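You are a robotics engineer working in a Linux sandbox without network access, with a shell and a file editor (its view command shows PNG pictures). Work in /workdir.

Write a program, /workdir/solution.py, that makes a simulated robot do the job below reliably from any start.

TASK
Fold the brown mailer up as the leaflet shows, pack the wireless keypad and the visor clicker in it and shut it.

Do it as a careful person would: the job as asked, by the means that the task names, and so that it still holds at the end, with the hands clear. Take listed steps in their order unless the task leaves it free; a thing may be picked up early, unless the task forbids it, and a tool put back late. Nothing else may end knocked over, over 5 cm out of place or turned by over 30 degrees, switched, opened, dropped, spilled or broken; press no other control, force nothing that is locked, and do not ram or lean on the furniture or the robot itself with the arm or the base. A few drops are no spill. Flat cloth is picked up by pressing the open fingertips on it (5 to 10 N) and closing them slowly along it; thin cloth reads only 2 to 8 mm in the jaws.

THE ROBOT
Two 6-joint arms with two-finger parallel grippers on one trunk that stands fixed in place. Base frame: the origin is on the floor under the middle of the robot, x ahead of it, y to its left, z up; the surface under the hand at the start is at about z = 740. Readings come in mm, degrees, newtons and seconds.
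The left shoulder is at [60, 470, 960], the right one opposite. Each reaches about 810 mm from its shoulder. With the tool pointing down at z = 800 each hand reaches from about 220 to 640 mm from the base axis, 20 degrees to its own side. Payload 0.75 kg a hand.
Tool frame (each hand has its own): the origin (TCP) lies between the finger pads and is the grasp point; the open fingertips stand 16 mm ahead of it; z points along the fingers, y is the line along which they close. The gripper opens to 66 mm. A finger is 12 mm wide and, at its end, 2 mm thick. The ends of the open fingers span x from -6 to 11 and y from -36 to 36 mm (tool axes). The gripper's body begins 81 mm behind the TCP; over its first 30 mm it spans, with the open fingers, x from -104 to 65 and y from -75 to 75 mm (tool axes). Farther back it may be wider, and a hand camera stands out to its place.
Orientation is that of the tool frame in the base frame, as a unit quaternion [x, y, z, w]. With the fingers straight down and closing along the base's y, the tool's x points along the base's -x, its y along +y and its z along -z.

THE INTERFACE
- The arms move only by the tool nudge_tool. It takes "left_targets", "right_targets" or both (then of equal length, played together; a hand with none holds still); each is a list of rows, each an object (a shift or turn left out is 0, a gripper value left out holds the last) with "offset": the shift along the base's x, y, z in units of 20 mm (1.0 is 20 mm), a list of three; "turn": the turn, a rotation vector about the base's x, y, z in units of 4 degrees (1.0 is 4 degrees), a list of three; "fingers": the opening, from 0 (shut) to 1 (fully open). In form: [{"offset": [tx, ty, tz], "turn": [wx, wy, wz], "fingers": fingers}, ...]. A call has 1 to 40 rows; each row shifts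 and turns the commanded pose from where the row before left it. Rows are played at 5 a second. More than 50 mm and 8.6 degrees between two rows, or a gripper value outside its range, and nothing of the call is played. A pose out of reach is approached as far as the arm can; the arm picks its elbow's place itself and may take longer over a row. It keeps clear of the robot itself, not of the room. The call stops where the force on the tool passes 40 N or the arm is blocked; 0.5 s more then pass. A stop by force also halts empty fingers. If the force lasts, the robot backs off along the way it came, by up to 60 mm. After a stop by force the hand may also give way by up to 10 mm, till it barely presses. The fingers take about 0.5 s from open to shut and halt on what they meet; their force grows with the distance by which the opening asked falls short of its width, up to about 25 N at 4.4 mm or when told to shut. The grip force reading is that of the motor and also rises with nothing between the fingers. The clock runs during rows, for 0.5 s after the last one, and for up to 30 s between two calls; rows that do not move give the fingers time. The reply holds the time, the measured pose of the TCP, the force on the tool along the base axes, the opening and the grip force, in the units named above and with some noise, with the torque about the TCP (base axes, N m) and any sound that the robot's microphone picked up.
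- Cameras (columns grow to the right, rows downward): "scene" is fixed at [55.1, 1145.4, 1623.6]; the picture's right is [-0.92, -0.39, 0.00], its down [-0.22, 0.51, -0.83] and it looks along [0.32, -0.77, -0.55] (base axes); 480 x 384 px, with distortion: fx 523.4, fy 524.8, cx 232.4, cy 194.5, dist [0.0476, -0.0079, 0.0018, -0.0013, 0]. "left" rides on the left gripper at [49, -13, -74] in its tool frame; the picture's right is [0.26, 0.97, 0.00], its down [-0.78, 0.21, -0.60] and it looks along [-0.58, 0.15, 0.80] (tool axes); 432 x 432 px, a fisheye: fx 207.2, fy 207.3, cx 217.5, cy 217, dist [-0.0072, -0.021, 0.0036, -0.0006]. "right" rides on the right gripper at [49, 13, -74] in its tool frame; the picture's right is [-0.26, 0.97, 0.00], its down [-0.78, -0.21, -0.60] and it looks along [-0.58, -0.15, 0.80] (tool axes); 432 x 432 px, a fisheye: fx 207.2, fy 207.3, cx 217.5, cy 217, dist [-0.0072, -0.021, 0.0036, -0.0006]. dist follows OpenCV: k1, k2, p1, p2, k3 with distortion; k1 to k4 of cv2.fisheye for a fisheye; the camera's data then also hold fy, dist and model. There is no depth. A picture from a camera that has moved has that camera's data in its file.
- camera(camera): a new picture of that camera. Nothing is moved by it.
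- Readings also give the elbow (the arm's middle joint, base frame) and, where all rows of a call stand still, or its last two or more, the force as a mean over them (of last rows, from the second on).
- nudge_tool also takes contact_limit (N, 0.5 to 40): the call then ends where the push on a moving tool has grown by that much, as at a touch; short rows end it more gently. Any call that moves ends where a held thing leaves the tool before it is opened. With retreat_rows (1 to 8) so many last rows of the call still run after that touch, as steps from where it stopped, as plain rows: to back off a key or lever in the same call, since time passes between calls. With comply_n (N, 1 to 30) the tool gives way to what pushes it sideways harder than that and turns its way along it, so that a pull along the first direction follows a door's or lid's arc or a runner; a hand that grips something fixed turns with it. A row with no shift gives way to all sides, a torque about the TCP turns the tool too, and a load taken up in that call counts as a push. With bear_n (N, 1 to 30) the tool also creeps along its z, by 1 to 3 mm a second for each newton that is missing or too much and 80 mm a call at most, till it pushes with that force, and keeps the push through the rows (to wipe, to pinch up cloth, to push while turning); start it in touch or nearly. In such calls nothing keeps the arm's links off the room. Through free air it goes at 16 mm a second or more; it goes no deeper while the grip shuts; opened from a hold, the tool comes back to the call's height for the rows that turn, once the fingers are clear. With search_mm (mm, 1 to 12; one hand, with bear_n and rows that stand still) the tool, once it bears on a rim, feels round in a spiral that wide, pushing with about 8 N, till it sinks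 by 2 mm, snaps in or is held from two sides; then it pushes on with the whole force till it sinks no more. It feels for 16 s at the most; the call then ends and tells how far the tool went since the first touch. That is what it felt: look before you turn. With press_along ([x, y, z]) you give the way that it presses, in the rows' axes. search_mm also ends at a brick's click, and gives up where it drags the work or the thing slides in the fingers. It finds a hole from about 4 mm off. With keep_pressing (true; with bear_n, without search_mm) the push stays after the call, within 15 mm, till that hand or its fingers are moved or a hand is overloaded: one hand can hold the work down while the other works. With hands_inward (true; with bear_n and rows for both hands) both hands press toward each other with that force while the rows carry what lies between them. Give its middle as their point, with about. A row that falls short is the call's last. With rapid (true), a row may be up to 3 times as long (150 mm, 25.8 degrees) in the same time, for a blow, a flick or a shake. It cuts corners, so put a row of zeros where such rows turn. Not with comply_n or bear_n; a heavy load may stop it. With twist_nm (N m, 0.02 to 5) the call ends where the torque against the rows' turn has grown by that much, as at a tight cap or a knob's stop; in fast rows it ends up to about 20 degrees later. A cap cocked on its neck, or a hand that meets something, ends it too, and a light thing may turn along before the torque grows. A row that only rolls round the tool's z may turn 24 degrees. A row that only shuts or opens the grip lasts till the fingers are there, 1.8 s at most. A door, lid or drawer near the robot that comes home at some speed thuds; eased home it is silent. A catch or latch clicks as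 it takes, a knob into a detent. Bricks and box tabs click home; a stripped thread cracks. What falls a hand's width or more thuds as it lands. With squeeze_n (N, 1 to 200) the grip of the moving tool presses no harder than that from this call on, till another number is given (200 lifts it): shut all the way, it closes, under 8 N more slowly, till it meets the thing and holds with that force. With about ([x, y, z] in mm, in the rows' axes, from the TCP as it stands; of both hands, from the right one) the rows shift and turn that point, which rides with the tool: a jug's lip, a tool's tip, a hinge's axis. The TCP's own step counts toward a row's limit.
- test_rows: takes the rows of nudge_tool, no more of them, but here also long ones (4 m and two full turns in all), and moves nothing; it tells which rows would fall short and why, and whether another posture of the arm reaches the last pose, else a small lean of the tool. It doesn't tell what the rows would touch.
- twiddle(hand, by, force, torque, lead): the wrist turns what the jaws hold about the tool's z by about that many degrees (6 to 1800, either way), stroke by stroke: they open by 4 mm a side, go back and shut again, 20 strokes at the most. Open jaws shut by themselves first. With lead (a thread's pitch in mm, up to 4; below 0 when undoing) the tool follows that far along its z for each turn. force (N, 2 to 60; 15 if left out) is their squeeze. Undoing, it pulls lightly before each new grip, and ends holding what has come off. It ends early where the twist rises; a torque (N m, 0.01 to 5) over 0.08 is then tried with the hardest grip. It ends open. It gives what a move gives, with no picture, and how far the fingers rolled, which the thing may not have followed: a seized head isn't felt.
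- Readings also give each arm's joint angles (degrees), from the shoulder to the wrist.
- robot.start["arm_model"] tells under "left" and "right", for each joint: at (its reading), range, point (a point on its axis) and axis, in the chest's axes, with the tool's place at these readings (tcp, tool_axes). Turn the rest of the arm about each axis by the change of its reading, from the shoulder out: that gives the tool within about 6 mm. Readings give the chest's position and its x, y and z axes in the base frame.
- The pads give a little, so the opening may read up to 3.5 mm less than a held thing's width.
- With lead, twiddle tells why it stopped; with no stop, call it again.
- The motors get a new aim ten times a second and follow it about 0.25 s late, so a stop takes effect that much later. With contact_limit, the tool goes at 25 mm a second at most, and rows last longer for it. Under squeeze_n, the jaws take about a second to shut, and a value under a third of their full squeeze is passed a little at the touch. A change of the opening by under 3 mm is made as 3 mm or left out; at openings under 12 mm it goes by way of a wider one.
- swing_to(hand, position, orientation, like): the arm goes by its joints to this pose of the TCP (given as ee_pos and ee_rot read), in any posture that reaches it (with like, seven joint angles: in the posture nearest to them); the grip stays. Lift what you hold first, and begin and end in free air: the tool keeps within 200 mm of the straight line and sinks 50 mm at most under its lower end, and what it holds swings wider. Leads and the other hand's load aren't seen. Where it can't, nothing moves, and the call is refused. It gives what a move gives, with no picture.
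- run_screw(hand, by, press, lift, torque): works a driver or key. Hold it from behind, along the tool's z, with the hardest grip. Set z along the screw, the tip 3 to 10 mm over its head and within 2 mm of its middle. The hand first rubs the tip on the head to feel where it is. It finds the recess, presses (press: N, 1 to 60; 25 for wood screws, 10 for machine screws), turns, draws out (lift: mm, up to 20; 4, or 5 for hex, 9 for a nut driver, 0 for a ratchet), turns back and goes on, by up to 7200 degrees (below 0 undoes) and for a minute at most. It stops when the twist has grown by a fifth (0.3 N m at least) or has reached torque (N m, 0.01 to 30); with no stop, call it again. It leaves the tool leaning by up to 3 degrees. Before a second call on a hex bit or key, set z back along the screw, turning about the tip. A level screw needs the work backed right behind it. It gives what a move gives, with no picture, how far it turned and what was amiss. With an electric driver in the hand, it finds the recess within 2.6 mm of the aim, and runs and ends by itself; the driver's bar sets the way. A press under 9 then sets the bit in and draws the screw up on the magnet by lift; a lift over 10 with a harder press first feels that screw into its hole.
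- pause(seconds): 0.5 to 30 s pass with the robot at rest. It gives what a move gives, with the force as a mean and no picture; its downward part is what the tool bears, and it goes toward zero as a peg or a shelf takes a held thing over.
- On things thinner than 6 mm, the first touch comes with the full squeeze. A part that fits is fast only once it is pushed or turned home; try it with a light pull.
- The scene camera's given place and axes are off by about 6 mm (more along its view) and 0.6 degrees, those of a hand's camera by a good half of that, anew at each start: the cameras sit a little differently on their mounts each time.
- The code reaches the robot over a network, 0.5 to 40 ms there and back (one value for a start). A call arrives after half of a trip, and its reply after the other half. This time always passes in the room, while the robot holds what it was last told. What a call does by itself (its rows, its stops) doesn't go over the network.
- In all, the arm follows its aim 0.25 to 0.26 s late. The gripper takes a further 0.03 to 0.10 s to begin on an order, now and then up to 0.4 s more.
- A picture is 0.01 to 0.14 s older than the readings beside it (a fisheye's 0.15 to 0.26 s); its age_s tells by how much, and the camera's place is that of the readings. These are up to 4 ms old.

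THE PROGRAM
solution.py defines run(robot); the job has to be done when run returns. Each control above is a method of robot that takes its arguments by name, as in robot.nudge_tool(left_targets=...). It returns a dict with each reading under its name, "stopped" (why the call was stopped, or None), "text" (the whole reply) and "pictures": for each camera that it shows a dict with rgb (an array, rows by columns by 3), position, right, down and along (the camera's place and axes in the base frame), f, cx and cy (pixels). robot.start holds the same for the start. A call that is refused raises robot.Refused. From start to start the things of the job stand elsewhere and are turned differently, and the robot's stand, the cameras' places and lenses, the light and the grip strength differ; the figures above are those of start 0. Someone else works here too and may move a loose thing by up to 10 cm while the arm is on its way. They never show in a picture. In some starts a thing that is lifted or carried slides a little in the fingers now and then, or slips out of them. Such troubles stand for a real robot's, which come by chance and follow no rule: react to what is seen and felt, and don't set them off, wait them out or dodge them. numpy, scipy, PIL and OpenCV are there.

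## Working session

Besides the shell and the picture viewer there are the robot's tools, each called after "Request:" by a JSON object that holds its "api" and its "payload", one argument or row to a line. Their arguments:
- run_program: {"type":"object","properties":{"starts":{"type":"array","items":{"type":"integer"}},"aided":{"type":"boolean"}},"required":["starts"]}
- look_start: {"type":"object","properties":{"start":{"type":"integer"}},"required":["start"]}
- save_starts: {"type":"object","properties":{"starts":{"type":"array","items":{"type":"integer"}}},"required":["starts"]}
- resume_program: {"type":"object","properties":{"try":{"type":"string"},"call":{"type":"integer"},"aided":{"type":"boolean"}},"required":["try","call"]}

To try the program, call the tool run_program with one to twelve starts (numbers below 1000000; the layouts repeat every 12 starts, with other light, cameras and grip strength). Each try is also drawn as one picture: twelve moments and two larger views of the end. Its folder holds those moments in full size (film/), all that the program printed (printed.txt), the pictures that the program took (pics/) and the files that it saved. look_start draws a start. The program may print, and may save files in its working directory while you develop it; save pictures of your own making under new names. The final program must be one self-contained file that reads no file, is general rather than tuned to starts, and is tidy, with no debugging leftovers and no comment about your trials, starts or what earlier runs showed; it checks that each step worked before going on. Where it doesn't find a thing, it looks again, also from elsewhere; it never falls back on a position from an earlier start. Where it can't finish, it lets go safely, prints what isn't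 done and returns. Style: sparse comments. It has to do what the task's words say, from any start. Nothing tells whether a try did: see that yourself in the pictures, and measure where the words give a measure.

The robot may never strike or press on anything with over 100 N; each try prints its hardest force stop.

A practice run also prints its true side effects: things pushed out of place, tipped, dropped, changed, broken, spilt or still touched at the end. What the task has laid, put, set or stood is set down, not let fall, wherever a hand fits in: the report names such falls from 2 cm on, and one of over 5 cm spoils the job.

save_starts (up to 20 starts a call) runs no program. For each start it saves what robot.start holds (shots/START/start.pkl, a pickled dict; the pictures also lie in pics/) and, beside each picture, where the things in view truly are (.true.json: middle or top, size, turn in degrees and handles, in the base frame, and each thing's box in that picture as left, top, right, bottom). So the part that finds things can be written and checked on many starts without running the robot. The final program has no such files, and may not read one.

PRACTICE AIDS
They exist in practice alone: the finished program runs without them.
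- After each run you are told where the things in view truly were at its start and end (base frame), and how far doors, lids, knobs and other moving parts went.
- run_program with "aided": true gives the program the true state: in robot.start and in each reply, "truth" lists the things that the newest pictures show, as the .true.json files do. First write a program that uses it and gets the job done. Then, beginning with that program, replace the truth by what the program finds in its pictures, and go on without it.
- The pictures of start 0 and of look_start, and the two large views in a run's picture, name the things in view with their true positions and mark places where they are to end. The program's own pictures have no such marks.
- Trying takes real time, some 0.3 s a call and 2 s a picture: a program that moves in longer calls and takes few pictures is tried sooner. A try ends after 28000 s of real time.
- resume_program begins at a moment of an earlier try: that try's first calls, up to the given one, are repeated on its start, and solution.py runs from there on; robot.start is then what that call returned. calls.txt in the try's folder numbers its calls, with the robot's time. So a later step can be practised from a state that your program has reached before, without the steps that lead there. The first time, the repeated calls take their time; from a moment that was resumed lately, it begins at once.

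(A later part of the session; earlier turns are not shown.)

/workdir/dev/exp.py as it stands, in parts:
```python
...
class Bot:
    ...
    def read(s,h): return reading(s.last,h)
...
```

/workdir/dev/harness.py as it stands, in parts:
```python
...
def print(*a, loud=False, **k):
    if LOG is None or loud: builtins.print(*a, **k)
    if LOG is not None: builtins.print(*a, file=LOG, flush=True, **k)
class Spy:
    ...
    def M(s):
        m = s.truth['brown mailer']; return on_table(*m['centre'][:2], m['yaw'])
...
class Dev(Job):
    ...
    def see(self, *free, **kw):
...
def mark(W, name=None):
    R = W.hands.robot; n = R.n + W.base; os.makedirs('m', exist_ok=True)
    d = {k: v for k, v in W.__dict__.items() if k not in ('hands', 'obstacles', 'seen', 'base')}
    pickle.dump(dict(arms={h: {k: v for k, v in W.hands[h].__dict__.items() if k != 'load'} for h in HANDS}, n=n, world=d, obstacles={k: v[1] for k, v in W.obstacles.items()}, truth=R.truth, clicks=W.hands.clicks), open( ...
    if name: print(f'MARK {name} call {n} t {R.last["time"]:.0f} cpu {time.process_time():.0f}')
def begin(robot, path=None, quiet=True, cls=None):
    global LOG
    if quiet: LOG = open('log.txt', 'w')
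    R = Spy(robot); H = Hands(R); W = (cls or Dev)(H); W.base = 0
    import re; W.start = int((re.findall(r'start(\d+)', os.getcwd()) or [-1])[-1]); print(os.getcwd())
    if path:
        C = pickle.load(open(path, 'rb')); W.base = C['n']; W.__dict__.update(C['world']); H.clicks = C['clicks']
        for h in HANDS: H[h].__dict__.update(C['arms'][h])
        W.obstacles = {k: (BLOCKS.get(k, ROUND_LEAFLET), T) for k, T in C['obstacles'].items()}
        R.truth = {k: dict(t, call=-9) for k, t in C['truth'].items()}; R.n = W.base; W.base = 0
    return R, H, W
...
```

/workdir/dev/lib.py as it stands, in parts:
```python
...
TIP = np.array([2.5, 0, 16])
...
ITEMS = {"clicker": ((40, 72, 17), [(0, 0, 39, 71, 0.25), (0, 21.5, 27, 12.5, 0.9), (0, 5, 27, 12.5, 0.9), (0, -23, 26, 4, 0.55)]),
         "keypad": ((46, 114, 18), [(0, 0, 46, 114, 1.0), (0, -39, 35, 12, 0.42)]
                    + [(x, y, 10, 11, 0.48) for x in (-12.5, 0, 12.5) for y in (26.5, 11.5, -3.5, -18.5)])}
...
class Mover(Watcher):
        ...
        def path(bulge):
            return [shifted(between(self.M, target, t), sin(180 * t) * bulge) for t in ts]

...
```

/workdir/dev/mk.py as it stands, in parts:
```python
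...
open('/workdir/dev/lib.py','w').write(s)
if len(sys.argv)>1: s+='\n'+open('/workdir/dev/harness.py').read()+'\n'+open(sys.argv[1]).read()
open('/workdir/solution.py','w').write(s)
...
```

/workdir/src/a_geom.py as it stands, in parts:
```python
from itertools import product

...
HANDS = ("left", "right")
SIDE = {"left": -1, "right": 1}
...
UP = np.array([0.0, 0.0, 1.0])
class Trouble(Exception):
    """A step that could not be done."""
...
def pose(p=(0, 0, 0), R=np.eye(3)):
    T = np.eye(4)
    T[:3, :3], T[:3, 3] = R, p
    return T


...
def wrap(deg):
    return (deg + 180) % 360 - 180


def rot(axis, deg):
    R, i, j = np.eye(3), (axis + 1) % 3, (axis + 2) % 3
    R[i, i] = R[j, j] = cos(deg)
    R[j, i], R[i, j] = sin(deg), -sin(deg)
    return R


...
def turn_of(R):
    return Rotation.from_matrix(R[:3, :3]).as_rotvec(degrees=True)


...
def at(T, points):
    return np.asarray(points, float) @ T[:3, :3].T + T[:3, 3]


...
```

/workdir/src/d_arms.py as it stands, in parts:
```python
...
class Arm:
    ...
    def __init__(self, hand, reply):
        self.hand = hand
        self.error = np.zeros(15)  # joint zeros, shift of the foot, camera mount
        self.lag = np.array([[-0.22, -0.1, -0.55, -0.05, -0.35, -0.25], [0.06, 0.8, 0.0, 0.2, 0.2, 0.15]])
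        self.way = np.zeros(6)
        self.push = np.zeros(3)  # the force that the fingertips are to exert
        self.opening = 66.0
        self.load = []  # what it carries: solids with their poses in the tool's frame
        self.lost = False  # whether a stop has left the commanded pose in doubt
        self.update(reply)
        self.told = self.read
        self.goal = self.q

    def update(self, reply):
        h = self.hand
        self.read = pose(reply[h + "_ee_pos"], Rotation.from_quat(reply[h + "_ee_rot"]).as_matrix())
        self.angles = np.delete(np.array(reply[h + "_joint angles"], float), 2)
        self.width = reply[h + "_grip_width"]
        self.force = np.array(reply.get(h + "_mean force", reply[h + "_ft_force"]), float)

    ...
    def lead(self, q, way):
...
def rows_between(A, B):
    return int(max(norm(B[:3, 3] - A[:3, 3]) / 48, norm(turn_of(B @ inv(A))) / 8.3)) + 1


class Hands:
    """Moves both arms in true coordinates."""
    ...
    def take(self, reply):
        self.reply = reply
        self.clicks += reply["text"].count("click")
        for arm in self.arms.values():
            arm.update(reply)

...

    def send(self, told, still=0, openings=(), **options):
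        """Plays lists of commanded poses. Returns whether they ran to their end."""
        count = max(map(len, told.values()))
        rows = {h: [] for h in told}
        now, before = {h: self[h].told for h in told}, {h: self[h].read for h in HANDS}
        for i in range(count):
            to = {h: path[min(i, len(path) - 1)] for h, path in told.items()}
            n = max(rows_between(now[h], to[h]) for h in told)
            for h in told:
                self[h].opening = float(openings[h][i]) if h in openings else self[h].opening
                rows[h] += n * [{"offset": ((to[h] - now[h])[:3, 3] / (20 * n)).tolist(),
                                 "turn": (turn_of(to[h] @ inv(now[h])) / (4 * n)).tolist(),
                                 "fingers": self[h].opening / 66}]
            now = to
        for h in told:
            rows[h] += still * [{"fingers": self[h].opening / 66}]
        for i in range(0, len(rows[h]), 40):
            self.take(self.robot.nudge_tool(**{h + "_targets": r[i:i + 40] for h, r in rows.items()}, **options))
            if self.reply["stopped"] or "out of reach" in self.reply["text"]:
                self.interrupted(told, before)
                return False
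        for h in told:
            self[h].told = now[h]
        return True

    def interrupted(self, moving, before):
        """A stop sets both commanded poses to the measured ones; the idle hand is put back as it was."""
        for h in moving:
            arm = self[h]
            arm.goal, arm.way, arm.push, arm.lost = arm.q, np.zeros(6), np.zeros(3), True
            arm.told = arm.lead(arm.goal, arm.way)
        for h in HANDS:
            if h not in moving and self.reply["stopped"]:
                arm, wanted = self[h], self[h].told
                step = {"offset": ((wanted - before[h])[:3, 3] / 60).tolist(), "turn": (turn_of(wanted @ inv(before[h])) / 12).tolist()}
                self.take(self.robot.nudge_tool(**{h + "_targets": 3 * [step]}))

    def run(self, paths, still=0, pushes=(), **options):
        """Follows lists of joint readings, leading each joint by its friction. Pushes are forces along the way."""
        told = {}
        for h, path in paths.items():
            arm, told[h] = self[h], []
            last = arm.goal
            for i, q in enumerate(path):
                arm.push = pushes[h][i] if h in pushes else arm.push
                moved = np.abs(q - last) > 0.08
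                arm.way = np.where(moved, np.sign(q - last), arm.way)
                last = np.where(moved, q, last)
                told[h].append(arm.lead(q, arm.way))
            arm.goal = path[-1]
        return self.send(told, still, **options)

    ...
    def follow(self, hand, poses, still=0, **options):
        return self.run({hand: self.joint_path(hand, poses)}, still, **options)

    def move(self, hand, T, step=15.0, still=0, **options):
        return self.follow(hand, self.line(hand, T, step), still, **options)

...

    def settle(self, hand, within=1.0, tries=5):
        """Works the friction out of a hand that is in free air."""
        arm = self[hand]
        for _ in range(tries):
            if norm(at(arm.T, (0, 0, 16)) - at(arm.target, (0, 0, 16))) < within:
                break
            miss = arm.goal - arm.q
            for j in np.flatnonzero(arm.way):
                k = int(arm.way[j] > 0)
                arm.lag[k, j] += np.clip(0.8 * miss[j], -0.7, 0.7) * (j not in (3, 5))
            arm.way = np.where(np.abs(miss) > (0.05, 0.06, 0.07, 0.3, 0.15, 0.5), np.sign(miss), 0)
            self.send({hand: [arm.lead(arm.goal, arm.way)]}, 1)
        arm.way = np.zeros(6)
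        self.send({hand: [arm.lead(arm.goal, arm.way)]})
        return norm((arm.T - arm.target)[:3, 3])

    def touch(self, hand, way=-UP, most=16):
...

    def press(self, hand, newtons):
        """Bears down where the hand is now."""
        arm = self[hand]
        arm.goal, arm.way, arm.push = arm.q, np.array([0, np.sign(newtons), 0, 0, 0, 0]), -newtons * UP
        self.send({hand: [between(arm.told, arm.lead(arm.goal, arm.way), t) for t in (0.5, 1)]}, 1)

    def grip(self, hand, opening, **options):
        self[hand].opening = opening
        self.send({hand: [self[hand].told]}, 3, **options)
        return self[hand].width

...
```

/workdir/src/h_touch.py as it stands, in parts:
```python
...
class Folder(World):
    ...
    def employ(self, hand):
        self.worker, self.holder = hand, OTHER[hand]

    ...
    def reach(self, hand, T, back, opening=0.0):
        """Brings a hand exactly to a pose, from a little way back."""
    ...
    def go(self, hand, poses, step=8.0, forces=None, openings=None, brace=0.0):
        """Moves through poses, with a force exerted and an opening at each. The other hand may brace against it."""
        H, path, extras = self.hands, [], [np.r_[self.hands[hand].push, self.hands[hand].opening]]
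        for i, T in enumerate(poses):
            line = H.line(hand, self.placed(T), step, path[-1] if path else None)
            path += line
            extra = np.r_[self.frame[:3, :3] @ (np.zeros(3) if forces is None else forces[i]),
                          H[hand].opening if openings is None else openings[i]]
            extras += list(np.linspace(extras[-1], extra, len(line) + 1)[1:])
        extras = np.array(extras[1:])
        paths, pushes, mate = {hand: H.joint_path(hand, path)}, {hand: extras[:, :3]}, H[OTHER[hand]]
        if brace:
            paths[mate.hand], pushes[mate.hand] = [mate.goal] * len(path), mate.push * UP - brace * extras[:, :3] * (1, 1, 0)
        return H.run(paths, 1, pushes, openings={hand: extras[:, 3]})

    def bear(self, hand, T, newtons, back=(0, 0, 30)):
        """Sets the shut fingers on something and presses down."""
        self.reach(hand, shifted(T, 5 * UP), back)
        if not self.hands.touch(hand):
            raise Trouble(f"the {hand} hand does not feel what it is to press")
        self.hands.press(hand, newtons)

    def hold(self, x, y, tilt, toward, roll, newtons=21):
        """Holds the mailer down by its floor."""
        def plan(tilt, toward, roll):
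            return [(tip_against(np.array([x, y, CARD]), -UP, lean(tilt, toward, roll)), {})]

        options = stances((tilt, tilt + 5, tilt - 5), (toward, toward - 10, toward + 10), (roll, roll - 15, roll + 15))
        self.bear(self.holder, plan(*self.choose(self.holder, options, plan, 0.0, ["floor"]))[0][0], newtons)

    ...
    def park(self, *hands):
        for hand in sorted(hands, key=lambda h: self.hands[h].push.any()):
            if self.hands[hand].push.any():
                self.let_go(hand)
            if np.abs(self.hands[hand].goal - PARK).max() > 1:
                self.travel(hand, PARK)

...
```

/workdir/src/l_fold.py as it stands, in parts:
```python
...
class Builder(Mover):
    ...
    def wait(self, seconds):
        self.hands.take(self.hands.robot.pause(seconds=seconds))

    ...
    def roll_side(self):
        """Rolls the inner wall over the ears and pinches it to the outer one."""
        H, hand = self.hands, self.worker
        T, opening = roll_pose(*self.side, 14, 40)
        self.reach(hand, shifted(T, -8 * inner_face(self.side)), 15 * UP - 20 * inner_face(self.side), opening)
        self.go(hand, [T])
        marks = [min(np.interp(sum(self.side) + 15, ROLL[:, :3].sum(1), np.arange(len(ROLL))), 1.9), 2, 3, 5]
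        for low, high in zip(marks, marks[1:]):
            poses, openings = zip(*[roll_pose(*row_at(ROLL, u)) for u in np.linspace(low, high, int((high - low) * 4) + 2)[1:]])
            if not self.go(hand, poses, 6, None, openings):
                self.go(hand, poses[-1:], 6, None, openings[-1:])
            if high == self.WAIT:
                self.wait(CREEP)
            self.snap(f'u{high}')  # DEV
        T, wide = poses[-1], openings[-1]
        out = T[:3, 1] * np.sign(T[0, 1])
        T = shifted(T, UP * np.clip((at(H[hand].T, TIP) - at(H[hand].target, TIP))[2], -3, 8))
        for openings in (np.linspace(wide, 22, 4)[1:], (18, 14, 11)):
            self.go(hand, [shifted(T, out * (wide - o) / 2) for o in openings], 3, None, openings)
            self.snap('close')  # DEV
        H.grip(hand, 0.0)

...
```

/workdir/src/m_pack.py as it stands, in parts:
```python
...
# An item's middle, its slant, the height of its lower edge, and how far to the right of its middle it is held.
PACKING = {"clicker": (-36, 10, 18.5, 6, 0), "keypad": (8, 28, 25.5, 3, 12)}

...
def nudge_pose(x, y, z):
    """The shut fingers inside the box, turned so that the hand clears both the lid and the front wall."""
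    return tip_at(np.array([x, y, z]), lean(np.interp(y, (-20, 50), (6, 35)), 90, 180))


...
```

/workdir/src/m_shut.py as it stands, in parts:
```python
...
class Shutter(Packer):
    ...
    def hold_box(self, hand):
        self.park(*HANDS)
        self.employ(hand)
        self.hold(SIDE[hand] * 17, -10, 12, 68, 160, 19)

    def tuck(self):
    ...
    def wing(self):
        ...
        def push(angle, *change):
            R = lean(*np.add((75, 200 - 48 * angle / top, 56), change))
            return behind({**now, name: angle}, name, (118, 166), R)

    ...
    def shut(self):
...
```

View /workdir/v/a.png

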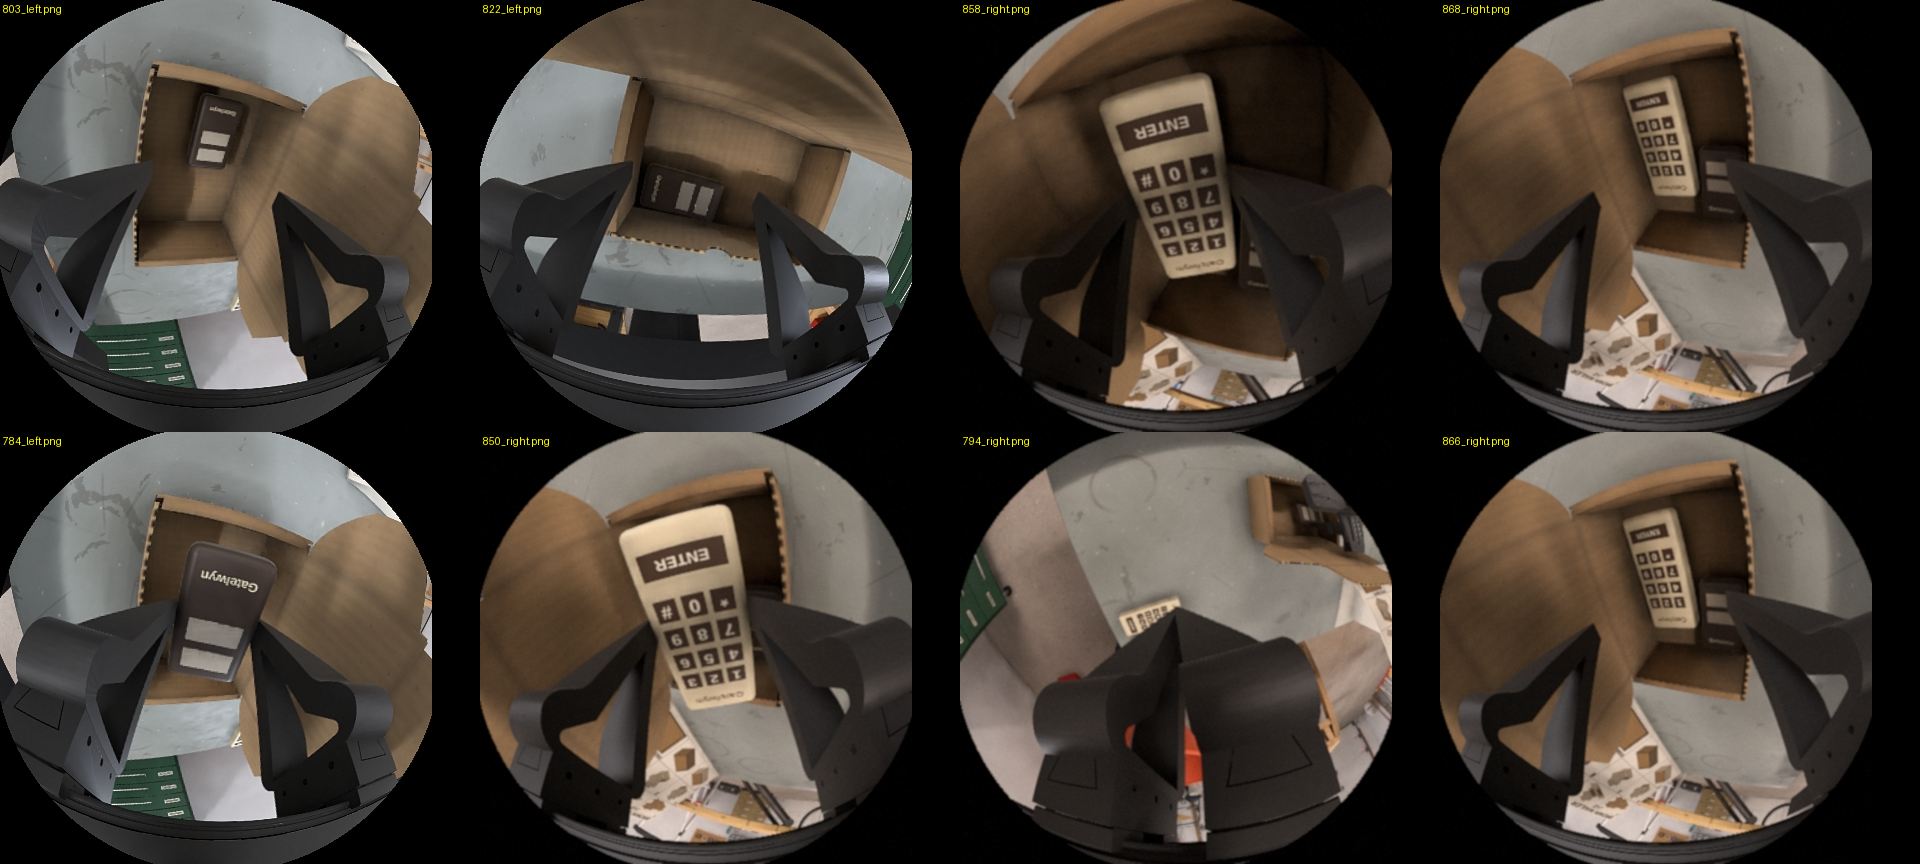

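```bash
cd /workdir
python3 - <<'E'
s=open('src/d_arms.py').read()
s=s.replace('''SAG = ''','''LAG = np.array([[-0.22, -0.1, -0.55, -0.05, -0.35, -0.25], [0.06, 0.8, 0.0, 0.2, 0.2, 0.15]])  # degrees, each way
SAG = ''')
s=s.replace("self.lag = np.array([[-0.22, -0.1, -0.55, -0.05, -0.35, -0.25], [0.06, 0.8, 0.0, 0.2, 0.2, 0.15]])","self.lag = LAG.copy()")
s=s.replace("        self.lost = False ","        self.holding = False  # whether it is keeping the mailer down\n        self.lost = False ")
a=s.index('    def send(');b=s.index('    def run(')
s=s[:a]+'''    def send(self, told, still=0, openings=(), **options):
        """Plays lists of commanded poses, going on where card slipping off a finger has ended a call."""
        first, count = 0, max(map(len, told.values()))
        for _ in range(8):
            rows, owners, now = {h: [] for h in told}, [], {h: self[h].told for h in told}
            for i in range(first, count):
                to = {h: path[min(i, len(path) - 1)] for h, path in told.items()}
                n = max(rows_between(now[h], to[h]) for h in told)
                for h in told:
                    self[h].opening = float(openings[h][i]) if h in openings else self[h].opening
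                    rows[h] += n * [{"offset": ((to[h] - now[h])[:3, 3] / (20 * n)).tolist(),
                                     "turn": (turn_of(to[h] @ inv(now[h])) / (4 * n)).tolist(),
                                     "fingers": self[h].opening / 66}]
                now, owners = to, owners + n * [i]
            ended = self.play({h: rows[h] + still * [{"fingers": self[h].opening / 66}] for h in told}, options)
            if ended is None:
                for h in told:
                    self[h].told = now[h]
                return self.ease()
            first = owners[min(ended, len(owners) - 1)]
        raise Trouble("the hands keep being stopped")

    def play(self, rows, options):
        """Returns the number of the row in which the rows ended early, if they did."""
        for i in range(0, max(map(len, rows.values())), 40):
            before = {h: self[h].read for h in HANDS}
            self.take(self.robot.nudge_tool(**{h + "_targets": r[i:i + 40] for h, r in rows.items()}, **options))
            if "out of reach" in self.reply["text"] or self.reply["stopped"] and "left the tool" not in self.reply["text"]:
                self.lose_track()
            if self.reply["stopped"]:
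                for h in HANDS:
                    self.take_up(h, None if h in rows else before[h])
                row = re.search(r"in row (\\d+)", self.reply["text"])
                return i + (int(row[1]) - 1 if row else 39)
        return None

    def take_up(self, hand, before):
        """A stop sets both commanded poses to the measured ones; an idle hand is put back as it was."""
        arm = self[hand]
        arm.lost = True
        if before is None:
            push, arm.push = arm.push, np.zeros(3)
            arm.told, arm.push = arm.lead(arm.q, np.zeros(6)), push
        elif arm.push.any():
            step = {"offset": ((arm.told - before)[:3, 3] / 60).tolist(), "turn": (turn_of(arm.told @ inv(before)) / 12).tolist()}
            self.take(self.robot.nudge_tool(**{hand + "_targets": 3 * [step]}))

    def lose_track(self):
        for arm in self.arms.values():
            arm.goal, arm.way, arm.push, arm.holding, arm.lost = arm.q, np.zeros(6), np.zeros(3), False, True
            arm.told = arm.lead(arm.goal, arm.way)
        raise Trouble("a hand is blocked")

    def ease(self):
        """A press grows as it lasts; this keeps a holding hand's well under the force that stops the robot."""
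        for h, arm in self.arms.items():
            if arm.holding and norm(arm.force) > 31 and arm.push[2] < -9:
                arm.push = arm.push + min(norm(arm.force) - 27, 8) / 1.3 * UP
                self.send({h: [arm.lead(arm.goal, arm.way)]})

    def wait(self, seconds):
        for _ in range(int(np.ceil(seconds / 4))):
            self.take(self.robot.pause(seconds=min(seconds, 4)))
            if self.reply["stopped"]:
                self.lose_track()
            self.ease()

'''+s[b:]
s=s.replace('''            if norm(at(arm.T, (0, 0, 16)) - at(arm.target, (0, 0, 16))) < within:
                break
''','''            if self.miss(hand) < within:
                break
            if norm(arm.force) > 19:
                raise Trouble(f"the {hand} hand meets something")
''')
s=s.replace('''                arm.lag[k, j] += np.clip(0.8 * miss[j], -0.7, 0.7) * (j not in (3, 5))
''','''                arm.lag[k, j] += np.clip(0.8 * miss[j], -0.7, 0.7) * (j not in (3, 5))
            arm.lag = np.clip(arm.lag, LAG - 1.2, LAG + 1.2)
''')
s=s.replace('''        self.send({hand: [arm.lead(arm.goal, arm.way)]})
        return norm((arm.T - arm.target)[:3, 3])
''','''        self.send({hand: [arm.lead(arm.goal, arm.way)]})
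''')
s=s.replace('''    def settle(''','''    def miss(self, hand):
        return norm(at(self[hand].T, TIP) - at(self[hand].target, TIP))

    def settle(''')
s=s.replace("arm.goal, arm.way, arm.push = arm.q, np.array([0, np.sign(newtons), 0, 0, 0, 0]), -newtons * UP","arm.goal, arm.way, arm.push, arm.holding = arm.q, np.array([0, np.sign(newtons), 0, 0, 0, 0]), -newtons * UP, holding")
s=s.replace("def press(self, hand, newtons):","def press(self, hand, newtons, holding=False):")
s=s.replace("        return self.send(told, still, **options)","        self.send(told, still, **options)").replace("        return self.run({hand: self.joint_path","        self.run({hand: self.joint_path").replace("        return self.follow(hand, self.line","        self.follow(hand, self.line")
open('src/d_arms.py','w').write(s)
s=open('src/a_geom.py').read()
s=s.replace("from itertools import product","import re\nfrom itertools import product")
open('src/a_geom.py','w').write(s)
s=open('src/h_touch.py').read()
s=s.replace("self.hands.press(hand, newtons)","self.hands.press(hand, newtons, True)").replace("        return H.run(paths, 1, pushes","        H.run(paths, 1, pushes")
s=s.replace("roll, newtons=21)","roll, newtons=19)")
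open('src/h_touch.py','w').write(s)
s=open('src/l_fold.py').read()
s=s.replace("        self.hands.take(self.hands.robot.pause(seconds=seconds))","        self.hands.wait(seconds)")
s=s.replace('''            if not self.go(hand, poses, 6, None, openings):
                self.go(hand, poses[-1:], 6, None, openings[-1:])
''','''            self.go(hand, poses, 6, None, openings)
''').replace("if high == self.WAIT:","if high == 5:")
open('src/l_fold.py','w').write(s)
s=open('src/m_pack.py').read()
s+='''
    def push_back(self, hand, place):
        """Shoves the keypad to the back wall."""
        self.employ(hand)
        x, y = SIDE[hand] * max(place[0, 3], 18), place[1, 3] - 37
        self.reach(hand, nudge_pose(x, y, 28), 60 * UP)
        self.go(hand, [nudge_pose(x, y, 11), nudge_pose(x, 3, 11)], 4)
        self.go(hand, [nudge_pose(x, -4, 20), nudge_pose(x, -8, 95)])
'''
s=s.replace('"keypad": (8, 28, 25.5, 3, 12)','"keypad": (8, 30, 26, 3, 12)')
open('src/m_pack.py','w').write(s)
s=open('src/m_shut.py').read()
s=s.replace("self.hold(SIDE[hand] * 17, -10, 12, 68, 160, 19)",'''self.hold(*{"right": (19, -11, 12, 68, 160), "left": (-30, -16, 4, 90, 180)}[hand], 18)''')
open('src/m_shut.py','w').write(s)
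s=open('dev/harness.py').read()
s=s.replace("        for h in HANDS: H[h].__dict__.update(C['arms'][h])","        for h in HANDS: H[h].__dict__.update(C['arms'][h]); H[h].lag = np.clip(H[h].lag, LAG - 1.2, LAG + 1.2)")
s+='''def inbox(W, name):
    R = W.hands.robot; t = R.truth[{'clicker': 'visor clicker', 'keypad': 'wireless keypad'}[name]]
    return at(inv(R.M()), t['centre']), round(wrap(t['yaw'] - R.truth['brown mailer']['yaw'])), t.get('tilt'), t['call']
'''
open('dev/harness.py','w').write(s)
E
cat > dev/e10.py <<'E'
def run(robot):
    R,H,W=begin(robot,'/workdir/runs/057_start12/m/817.pkl',quiet=False)
    W.push_back('right',W.contents['keypad']); H.grip('right',66); W.see(); print(inbox(W,'keypad'),inbox(W,'clicker'))
    W.contents={n:pose(inbox(W,n)[0]*(1,1,0)+3*UP,rot(2,inbox(W,n)[1])) for n in ITEMS}
    W.hold_box('right'); W.tuck(); W.wing()
    W.hold_box('left'); W.see(); W.wing(); W.park(*HANDS); W.see(); mark(W,'wings')
    W.shut(); W.park('right'); W.wait(20); W.see()
E
python3 dev/mk.py dev/e10.py
```

```text
(no output)
```

Request:
{"api": "resume_program", "payload": {
  "try": "057_start12",
  "call": 817,
  "aided": true
}}

```text
start 12: the program crashed; ended at 1504 s after 169 calls; force stops 0; side effects: wj mailer flap is still touched; picture: runs/059_start12/film.png
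truly, at the start (base frame, mm): brown mailer middle [348.0, 23.0, 741.0], turned -118.0 degrees; wireless keypad middle [548.0, -341.0, 749.0], turned 74.0 degrees; brown mailer inside top [352.0, 21.0, 743.0], turned -118.0 degrees; visor clicker middle [426.0, 338.0, 748.0], turned -137.0 degrees; brown mailer left outer wall middle [404.0, 128.0, 741.0], turned to -0.0 degrees (shut 90.0, open 0.0); brown mailer left wall top middle [420.0, 158.0, 741.0], turned to 0.0 degrees (shut 90.0, open 0.0); brown mailer left inner wall middle [435.0, 188.0, 741.0], turned to 0.0 degrees (shut 90.0, open 0.0); brown mailer left front ear middle [324.0, 160.0, 741.0], turned to -0.0 degrees (shut 90.0, open 0.0); brown mailer left back ear middle [475.0, 80.0, 741.0], turned to 0.0 degrees (shut 90.0, open 0.0); brown mailer front wall middle [272.0, 64.0, 741.0], turned to 0.0 degrees (shut 90.0, open 0.0); brown mailer back wall middle [425.0, -18.0, 741.0], turned to -0.0 degrees (shut 90.0, open 0.0); brown mailer left lid wing middle [548.0, 30.0, 741.0], turned to 0.0 degrees (shut 90.0, open 0.0); brown mailer lid middle [500.0, -58.0, 741.0], turned to -0.0 degrees (shut 90.0, open 0.0); brown mailer right outer wall middle [292.0, -82.0, 741.0], turned to -0.0 degrees (shut 90.0, open 0.0); brown mailer right front ear middle [221.0, -34.0, 741.0], turned to -0.0 degrees (shut 90.0, open 0.0); brown mailer right back ear middle [372.0, -114.0, 741.0], turned to 0.0 degrees (shut 90.0, open 0.0)
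truly, at the end (base frame, mm): brown mailer middle [457.0, -40.0, 741.0], turned -93.0 degrees; wireless keypad middle [485.0, -51.0, 752.0], turned -2.0 degrees; brown mailer inside top [461.0, -41.0, 743.0], turned -93.0 degrees; visor clicker middle [426.0, -3.0, 751.0], turned 174.0 degrees; brown mailer tuck flap middle [409.0, -38.0, 862.0], turned to 76.4 degrees (shut 90.0, open 0.0); brown mailer front wall middle [400.0, -37.0, 772.0], turned to 89.7 degrees (shut 90.0, open 0.0); brown mailer lid middle [472.0, -41.0, 840.0], turned to 46.0 degrees (shut 90.0, open 0.0); brown mailer right lid wing middle [451.0, -117.0, 824.0], turned to 90.0 degrees (shut 90.0, open 0.0); brown mailer right front ear middle [420.0, -124.0, 771.0], turned to 89.5 degrees (shut 90.0, open 0.0); brown mailer right wall top middle [452.0, -125.0, 802.0], turned to 92.9 degrees (shut 90.0, open 0.0); brown mailer left lid wing middle [460.0, 34.0, 824.0], turned to 97.0 degrees (shut 90.0, open 0.0); brown mailer right inner wall middle [452.0, -122.0, 772.0], turned to 86.5 degrees (shut 90.0, open 0.0); brown mailer left wall top middle [461.0, 45.0, 802.0], turned to 93.5 degrees (shut 90.0, open 0.0); brown mailer right outer wall middle [452.0, -129.0, 772.0], turned to 89.6 degrees (shut 90.0, open 0.0); brown mailer left inner wall middle [461.0, 41.0, 772.0], turned to 85.8 degrees (shut 90.0, open 0.0); brown mailer left outer wall middle [461.0, 48.0, 772.0], turned to 89.6 degrees (shut 90.0, open 0.0)
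truly, parts that move: brown mailer left outer wall turns from 90 (shut) to 0 (open) degrees: -0 at the start, -0 to 89.6 on the way, 89.6 at the end; brown mailer left wall top turns from 90 (shut) to 0 (open) degrees: 0 at the start, 0 to 95 on the way, 93.5 at the end; brown mailer left inner wall turns from 90 (shut) to 0 (open) degrees: 0 at the start, 0 to 85.8 on the way, 85.8 at the end; brown mailer left front ear turns from 90 (shut) to 0 (open) degrees: -0 at the start, -0 to 89.5 on the way, 89.5 at the end; brown mailer left back ear turns from 90 (shut) to 0 (open) degrees: 0 at the start, 0 to 89.5 on the way, 89.5 at the end; brown mailer front wall turns from 90 (shut) to 0 (open) degrees: 0 at the start, 0 to 89.7 on the way, 89.7 at the end; brown mailer back wall turns from 90 (shut) to 0 (open) degrees: -0 at the start, -0 to 91.3 on the way, 91.2 at the end; brown mailer left lid wing turns from 90 (shut) to 0 (open) degrees: 0 at the start, 0 to 163.3 on the way, 97 at the end
2.7 -1.9  4.6] w 1.8
[875] tuck: lid=2 tuck=65  
  choose right (0, 10, 0) 1.8
[887] wing: back=91 front=90 lid=6 Rwing=44 | r tip [104.9  27.1 111.3] aim [106.6  26.6 110.2] F [-1.1  8.1 -5. ] w 0.0
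[890] wing: lid=4 Rwing=99 | r tip [ 74.8  16.4 111.3] aim [ 73.5  14.3 109.9] F [ 0.3  5.6 -3.6] w 0.0
[893] wing: back=89 lid=-3 Rwing=153 | r tip [ 47.1  38.5 109.9] aim [ 41.3  34.2 110.4] F [-0.5  1.6 -3.8] w 0.0
[899] wing: lid=-1 Rwing=90  
[918] run: box=406,-35,-94 lid=0 tuck=106  
  choose left (-10, 0, 0) 7.4
[929] wing: box=405,-35,-94 Lwing=52 | l tip [105.9  25.6 107. ] aim [106.7  29.  111.2] F [ 0.1  9.2 -0.5] w 0.0
[932] wing: Lwing=101 | l tip [ 71.6  13.2 107.6] aim [ 73.4  16.6 111.3] F [-1.8  6.9 -3.7] w 0.0
[935] wing: Lwing=162 | l tip [ 40.1  39.4 114.6] aim [ 41.1  37.  111.1] F [ 5.5 -6.7  2.7] w 0.0
[941] wing: box=405,-36,-94 Lwing=97 | unseen ['lid'] 
[949] run: tuck=68  
MARK wings call 949 t 1458 cpu 17
[961] shut: back=90 lid=1 tuck=71 | r tip [ -2.3  40.  185.4] aim [  2.8  36.8 167.3] F [-11.   11.5   2.5] w 45.0
[964] shut: lid=5 tuck=74 | r tip [ -2.5  27.9 179.4] aim [  2.8  23.5 150.2] F [-7.9  9.   4.7] w 35.4
[967] shut: back=91 lid=20 tuck=79 | r tip [ -3.4  -1.2 166. ] aim [  2.8  -6.2 128.2] F [-2.5  3.6  9. ] w 35.4
[970] shut: box=440,-39,-94 lid=66 tuck=70 | r tip [ -2.3 -29.2 101.6] aim [  2.8 -25.8  97.9] F [-2.1 -0.8  5.4] w 38.2
[973] shut: box=441,-39,-94 lid=71 | r tip [ -0.7 -35.1  88.2] aim [  2.8 -31.7  84.7] F [-2.4  0.6  4.7] w 41.6
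[976] handed: box=451,-41,-92 lid=61 tuck=75 | r tip [  8.6 -55.   93. ] aim [  2.8 -47.4  93.2] F [ 7.  -5.8  0.8] w 65.8
[979] pressed: box=456,-40,-93 lid=68 tuck=84 | r tip [  6.3 -57.4  56.9] aim [  2.8 -53.   64.5] F [-0.8  0.5  4.5] w 65.8
[986] let go: box=457,-40,-93 lid=46 tuck=76 | r tip [ 10.4 -65.3  92.7] aim [  7.5 -59.2  79. ] F [ 1.7 -1.7 -4.1] w 66.0
Traceback (most recent call last):
  File "solution.py", line 2092, in run
    W.shut(); W.park('right'); W.wait(20); W.see()
              ~~~~~~^^^^^^^^^
  File "solution.py", line 970, in park
    self.travel(hand, PARK)
    ~~~~~~~~~~~^^^^^^^^^^^^
  File "solution.py", line 840, in travel
    raise Trouble(f"the {hand} hand finds no free way")
<run_path>.Trouble: the right hand finds no free way
```

```bash
cd /workdir && head -12 runs/059_start12/printed.txt | cut -c1-200; awk '$1>=899 && $1<=972' runs/059_start12/forces.txt | cut -c1-175
```

```text
/workdir/runs/059_start12
[833] run: box=401,-34,-96 back=90 front=89 Lbe=90 Lfe=90 Linner=86 Louter=90 Ltop=94 Rbe=90 Rfe=90 Rinner=86 Rwing=-1 Router=90 Rtop=93  
(array([ 8.9, 30.1, 12. ]), 92, 0, 833) (array([-35.1, -29.8,  11. ]), -92, 0, 833)
[853] tuck: box=402,-35,-95 | unseen ['tuck'] 
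  tuck grip 1.8
[867] twisted: box=402,-36,-95 lid=3 tuck=117 | r tip [ 49.4  34.4 163.5] aim [ 47.   33.1 158.5] F [ 2.7 -1.9  4.6] w 1.8
[875] tuck: lid=2 tuck=65  
  choose right (0, 10, 0) 1.8
[887] wing: back=91 front=90 lid=6 Rwing=44 | r tip [104.9  27.1 111.3] aim [106.6  26.6 110.2] F [-1.1  8.1 -5. ] w 0.0
[890] wing: lid=4 Rwing=99 | r tip [ 74.8  16.4 111.3] aim [ 73.5  14.3 109.9] F [ 0.3  5.6 -3.6] w 0.0
[893] wing: back=89 lid=-3 Rwing=153 | r tip [ 47.1  38.5 109.9] aim [ 41.3  34.2 110.4] F [-0.5  1.6 -3.8] w 0.0
[899] wing: lid=-1 Rwing=90  
900 1357 nudge r [386.9 -45.  756.6] F [-0.3  0.8 24.6] 25 w 0.0 | [ 416.5 -301.8 1001.7] F [-0.9 -0.7 -4.2] 4 w 0.0 park>travel>run>send>play
901 1358 nudge l [386.4 -45.2 756.8] F [  6.3 -11.8   2.9] 14 w 0.0 | [ 417.3 -302.4 1002.7] F [ 0.1 -0.3 -4. ] 4 w 0.0 park>let_go>press>send>play
902 1360 nudge l [385.4 -47.2 782.8] F [ 3.9 -6.5 -2.5] 8 w 0.0 | [ 417.4 -302.3 1003.2] F [-0.1  0.  -3.1] 3 w 0.0 move>follow>run>send>play
903 1372 nudge l [422.2 232.5 980.7] F [ 7.3 -4.7  1.5] 9 w 0.0 | [ 417.8 -301.7 1006.7] F [ 2.5  0.6 -1.4] 3 w 0.0 park>travel>run>send>play
904 1374 nudge l [ 421.8  297.3 1001.2] F [ 7.1 -3.3  0.8] 8 w 0.0 | [ 417.8 -301.7 1007.1] F [ 1.8  0.5 -0.4] 2 w 0.0 park>travel>run>send>play
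905 1386 nudge r [ 420.5  298.8 1001.3] F [ 4.2 -2.  -0.7] 5 w 0.0 | [310.5 -24.6 888.6] F [-4.  -8.7 -0.6] 10 w 0.0 reach>travel>run>send>play
906 1387 nudge r [ 420.4  298.8 1001.4] F [ 3.1 -1.1  0.4] 3 w 0.0 | [385.5 -61.  794.5] F [-1.1  0.4  3. ] 3 w 0.0 reach>travel>run>send>play
907 1388 nudge r [ 420.3  298.9 1001.5] F [ 3.4 -2.6 -0.7] 4 w 0.0 | [385.5 -60.1 765.9] F [0.  0.5 2.6] 3 w 0.0 move>follow>run>send>play
908 1389 nudge r [ 420.3  299.  1001.6] F [ 3.9 -0.9 -1.2] 4 w 0.0 | [383.  -57.8 765.8] F [ 0.3  1.2 -3.9] 4 w 0.0 bear>reach>settle>send>play
909 1390 nudge r [ 420.3  299.  1001.6] F [ 3.7 -2.1 -1.2] 4 w 0.0 | [381.7 -56.6 767.1] F [ 3.3  4.6 -2.6] 6 w 0.0 bear>reach>settle>send>play
910 1391 nudge r [ 420.2  299.  1001.7] F [ 3.4 -1.3 -0.2] 4 w 0.0 | [381.9 -55.4 768. ] F [ 1.7  1.  -3.5] 4 w 0.0 bear>reach>settle>send>play
911 1392 nudge r [ 420.2  299.1 1001.8] F [ 3.1 -1.7  0.2] 4 w 0.0 | [380.5 -54.7 768.5] F [-3.6 -6.8  0.4] 8 w 0.0 bear>reach>settle>send>play
912 1393 nudge r [ 420.2  299.2 1001.7] F [ 3.1 -1.7 -0.6] 4 w 0.0 | [380.6 -54.6 768.6] F [-1.3 -1.5 -0.4] 2 w 0.0 bear>reach>settle>send>play
913 1394 nudge r [ 420.1  299.2 1001.8] F [ 3.  -2.1 -1.1] 4 w 0.0 | [379.7 -56.5 769.1] F [-2.1 -2.1 -1.8] 3 w 0.0 bear>reach>settle>send>play
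914 1394 nudge r [ 420.1  299.2 1001.8] F [ 2.1 -1.3 -0.5] 3 w 0.0 | [380.  -56.  763.3] F [-5.4 -6.8  1.7] 9 w 0.0 touch>follow>run>send>play
915 1395 nudge r [ 420.1  299.3 1001.9] F [ 1.8 -1.1  0.4] 2 w 0.0 | [376.6 -60.7 758.6] F [ 0.7 -0.3 12.2] 12 w 0.0 hold>bear>press>send>play
919 1404 nudge l [499.9 120.3 857.9] F [-10.1   4.2   3.2] 11 w 0.0 | [376.6 -60.9 758.5] F [ 0.6  1.6 13.5] 14 w 0.0 reach>travel>run>send>play
920 1405 nudge l [496.1  92.6 855.3] F [-10.    4.6   2.5] 11 w 0.0 | [376.6 -60.9 758.5] F [ 1.3  0.7 13.9] 14 w 0.0 move>follow>run>send>play
921 1406 nudge l [498.1  91.8 856.1] F [-9.   3.8  2. ] 10 w 0.0 | [376.6 -60.9 758.5] F [ 0.4  0.2 14.6] 15 w 0.0 wing>reach>settle>send>play
922 1407 nudge l [500.3  89.3 866.8] F [ 5.7 -2.7 -3.1] 7 w 0.0 | [376.5 -60.9 758.5] F [ 1.   1.5 13.5] 14 w 0.0 wing>reach>settle>send>play
923 1408 nudge l [499.4  89.3 863. ] F [-9.7  3.7  2.4] 11 w 0.0 | [376.5 -60.9 758.5] F [ 1.3  0.7 14.7] 15 w 0.0 wing>reach>settle>send>play
924 1409 nudge l [496.4  90.6 856.4] F [ 1.1 -0.9  2.1] 3 w 0.0 | [376.5 -60.9 758.5] F [ 0.8  2.5 13.9] 14 w 0.0 wing>reach>settle>send>play
925 1410 nudge l [500.   90.9 859.8] F [-1.6  0.3 -2.9] 3 w 0.0 | [376.5 -60.9 758.5] F [ 0.9  1.1 14. ] 14 w 0.0 wing>reach>settle>send>play
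926 1410 nudge l [499.1  91.2 859.4] F [ 8.4 -3.1 -1.9] 9 w 0.0 | [376.5 -61.  758.5] F [ 0.2  1.  14.2] 14 w 0.0 wing>reach>settle>send>play
927 1413 nudge l [447.   83.1 856.5] F [ 9.2 -0.6 -0.5] 9 w 0.0 | [376.5 -61.  758.5] F [ 0.9  1.6 13.3] 13 w 0.0 wing>go>run>send>play
930 1415 nudge l [429.2  50.3 856.9] F [ 6.7 -2.3 -3.7] 8 w 0.0 | [376.5 -61.1 758.5] F [ 1.8  2.  14. ] 14 w 0.0 wing>go>run>send>play
933 1417 nudge l [449.7  16.6 863.4] F [-6.2  6.   2.7] 9 w 0.0 | [376.5 -61.1 758.5] F [ 1.3  1.7 14.6] 15 w 0.0 wing>go>run>send>play
936 1422 pause  [450.5  16.1 863.4] F [-4.7  5.4  1.6] 7 w 0.0 | [376.5 -61.2 758.5] F [ 0.8  1.6 14.4] 15 w 0.0 <module>>run>wing>wait>wait
937 1426 pause  [450.9  15.8 863.3] F [-3.2  4.5  1.8] 6 w 0.0 | [376.5 -61.3 758.3] F [ 1.3  1.7 14.1] 14 w 0.0 <module>>run>wing>wait>wait
938 1430 nudge l [442.6 100.6 857.3] F [ 6.8 -4.5 -5. ] 10 w 0.0 | [376.5 -61.3 758.3] F [ 2.2  2.1 14.6] 15 w 0.0 wing>go>run>send>play
942 1433 nudge l [ 423.6  301.8 1001.3] F [ 0.2 -0.3 -3.7] 4 w 0.0 | [376.5 -61.4 758.3] F [ 0.9  1.1 14.9] 15 w 0.0 park>travel>run>send>play
943 1434 nudge r [ 423.5  302.7 1002.7] F [-0.5 -0.9 -4.3] 4 w 0.0 | [375.7 -61.7 764.3] F [-4.3 -5.7  0.5] 7 w 0.0 park>let_go>press>send>play
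944 1436 nudge r [ 423.9  302.6 1003.5] F [ 0.4  0.4 -3.2] 3 w 0.0 | [374.3 -64.8 790.2] F [ 3.8  6.6 -3.2] 8 w 0.0 move>follow>run>send>play
945 1451 nudge r [ 424.6  302.7 1007.2] F [ 1.4 -1.2 -1.7] 3 w 0.0 | [ 411.7 -239.3 1011.1] F [6.3 5.3 2.4] 9 w 0.0 park>travel>run>send>play
946 1458 nudge r [ 424.7  303.  1008.4] F [ 2.3 -0.9 -0.1] 2 w 0.0 | [ 424.4 -298.6 1006.4] F [ 0.9 -0.4  3.1] 3 w 0.0 park>travel>run>send>play
950 1460 nudge r [ 424.7  303.  1008.7] F [ 2.1 -1.1 -0.7] 2 w 0.0 | [ 424.  -298.1 1004.2] F [1.4 0.6 2.8] 3 w 66.0 shut>reach>grip>send>play
951 1464 nudge r [ 424.6  303.  1009. ] F [ 1.9 -1.  -0.9] 2 w 0.0 | [454.7 -44.5 957.7] F [-11.4 -11.3  -3.9] 17 w 66.0 reach>travel>run>send>play
952 1465 nudge r [ 424.6  303.  1009.1] F [ 1.8 -0.5 -0.7] 2 w 0.0 | [461.6 -37.8 941.8] F [13.3 12.1  2.2] 18 w 66.0 move>follow>run>send>play
953 1466 nudge r [ 424.6  303.  1009.2] F [ 1.8 -0.6 -1. ] 2 w 0.0 | [461.6 -37.  946. ] F [ 3.6  2.8 -2.5] 5 w 66.0 shut>reach>settle>send>play
954 1467 nudge r [ 424.6  303.  1009.3] F [ 0.8 -0.3 -0.4] 1 w 0.0 | [460.4 -36.7 950.1] F [-1.7 -2.  -4.1] 5 w 66.0 shut>reach>settle>send>play
955 1468 nudge r [ 424.6  303.  1009.4] F [ 2.  -0.1 -0.3] 2 w 0.0 | [461.9 -37.8 951.7] F [ 4.7  4.7 -1.7] 7 w 66.0 shut>reach>settle>send>play
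956 1468 nudge r [ 424.6  303.  1009.5] F [ 1.4 -1.2 -1. ] 2 w 0.0 | [461.7 -36.4 954.9] F [13.4 11.3  2.8] 18 w 66.0 shut>reach>settle>send>play
957 1469 nudge r [ 424.7  303.3 1009.8] F [ 0.8 -1.8  0.2] 2 w 0.0 | [461.5 -36.7 954.5] F [13.  12.7  2.4] 18 w 66.0 shut>reach>settle>send>play
958 1470 nudge r [ 424.7  303.3 1009.9] F [ 2.  -1.4  0. ] 2 w 0.0 | [458.2 -39.  952.3] F [5.7 5.3 2.8] 8 w 66.0 shut>reach>settle>send>play
959 1473 nudge r [ 424.7  303.3 1010.1] F [ 1.5 -1.  -0.4] 2 w 0.0 | [445.  -36.7 930.8] F [12.3 10.1  2.5] 16 w 45.0 shut>go>run>send>play
962 1475 nudge r [ 424.7  303.3 1010.3] F [ 1.6 -0.6 -0.7] 2 w 0.0 | [432.5 -36.1 924.6] F [9.6 7.2 4.7] 13 w 35.4 shut>go>run>send>play
965 1478 nudge r [ 424.6  303.3 1010.4] F [ 1.3 -0.2 -0.2] 1 w 0.0 | [397.8 -30.2 916.5] F [3.8 2.2 9. ] 10 w 35.4 shut>go>run>send>play
968 1481 nudge r [ 424.6  303.4 1010.6] F [ 1.5 -0.3 -0.5] 2 w 0.0 | [361.7 -21.4 856.1] F [-0.6  2.2  5.4] 6 w 38.2 shut>go>run>send>play
971 1482 nudge r [ 424.7  303.4 1010.7] F [0.8 0.3 0. ] 1 w 0.0 | [352.5 -19.7 843.2] F [0.8 2.3 4.7] 5 w 41.6 shut>go>run>send>play
```

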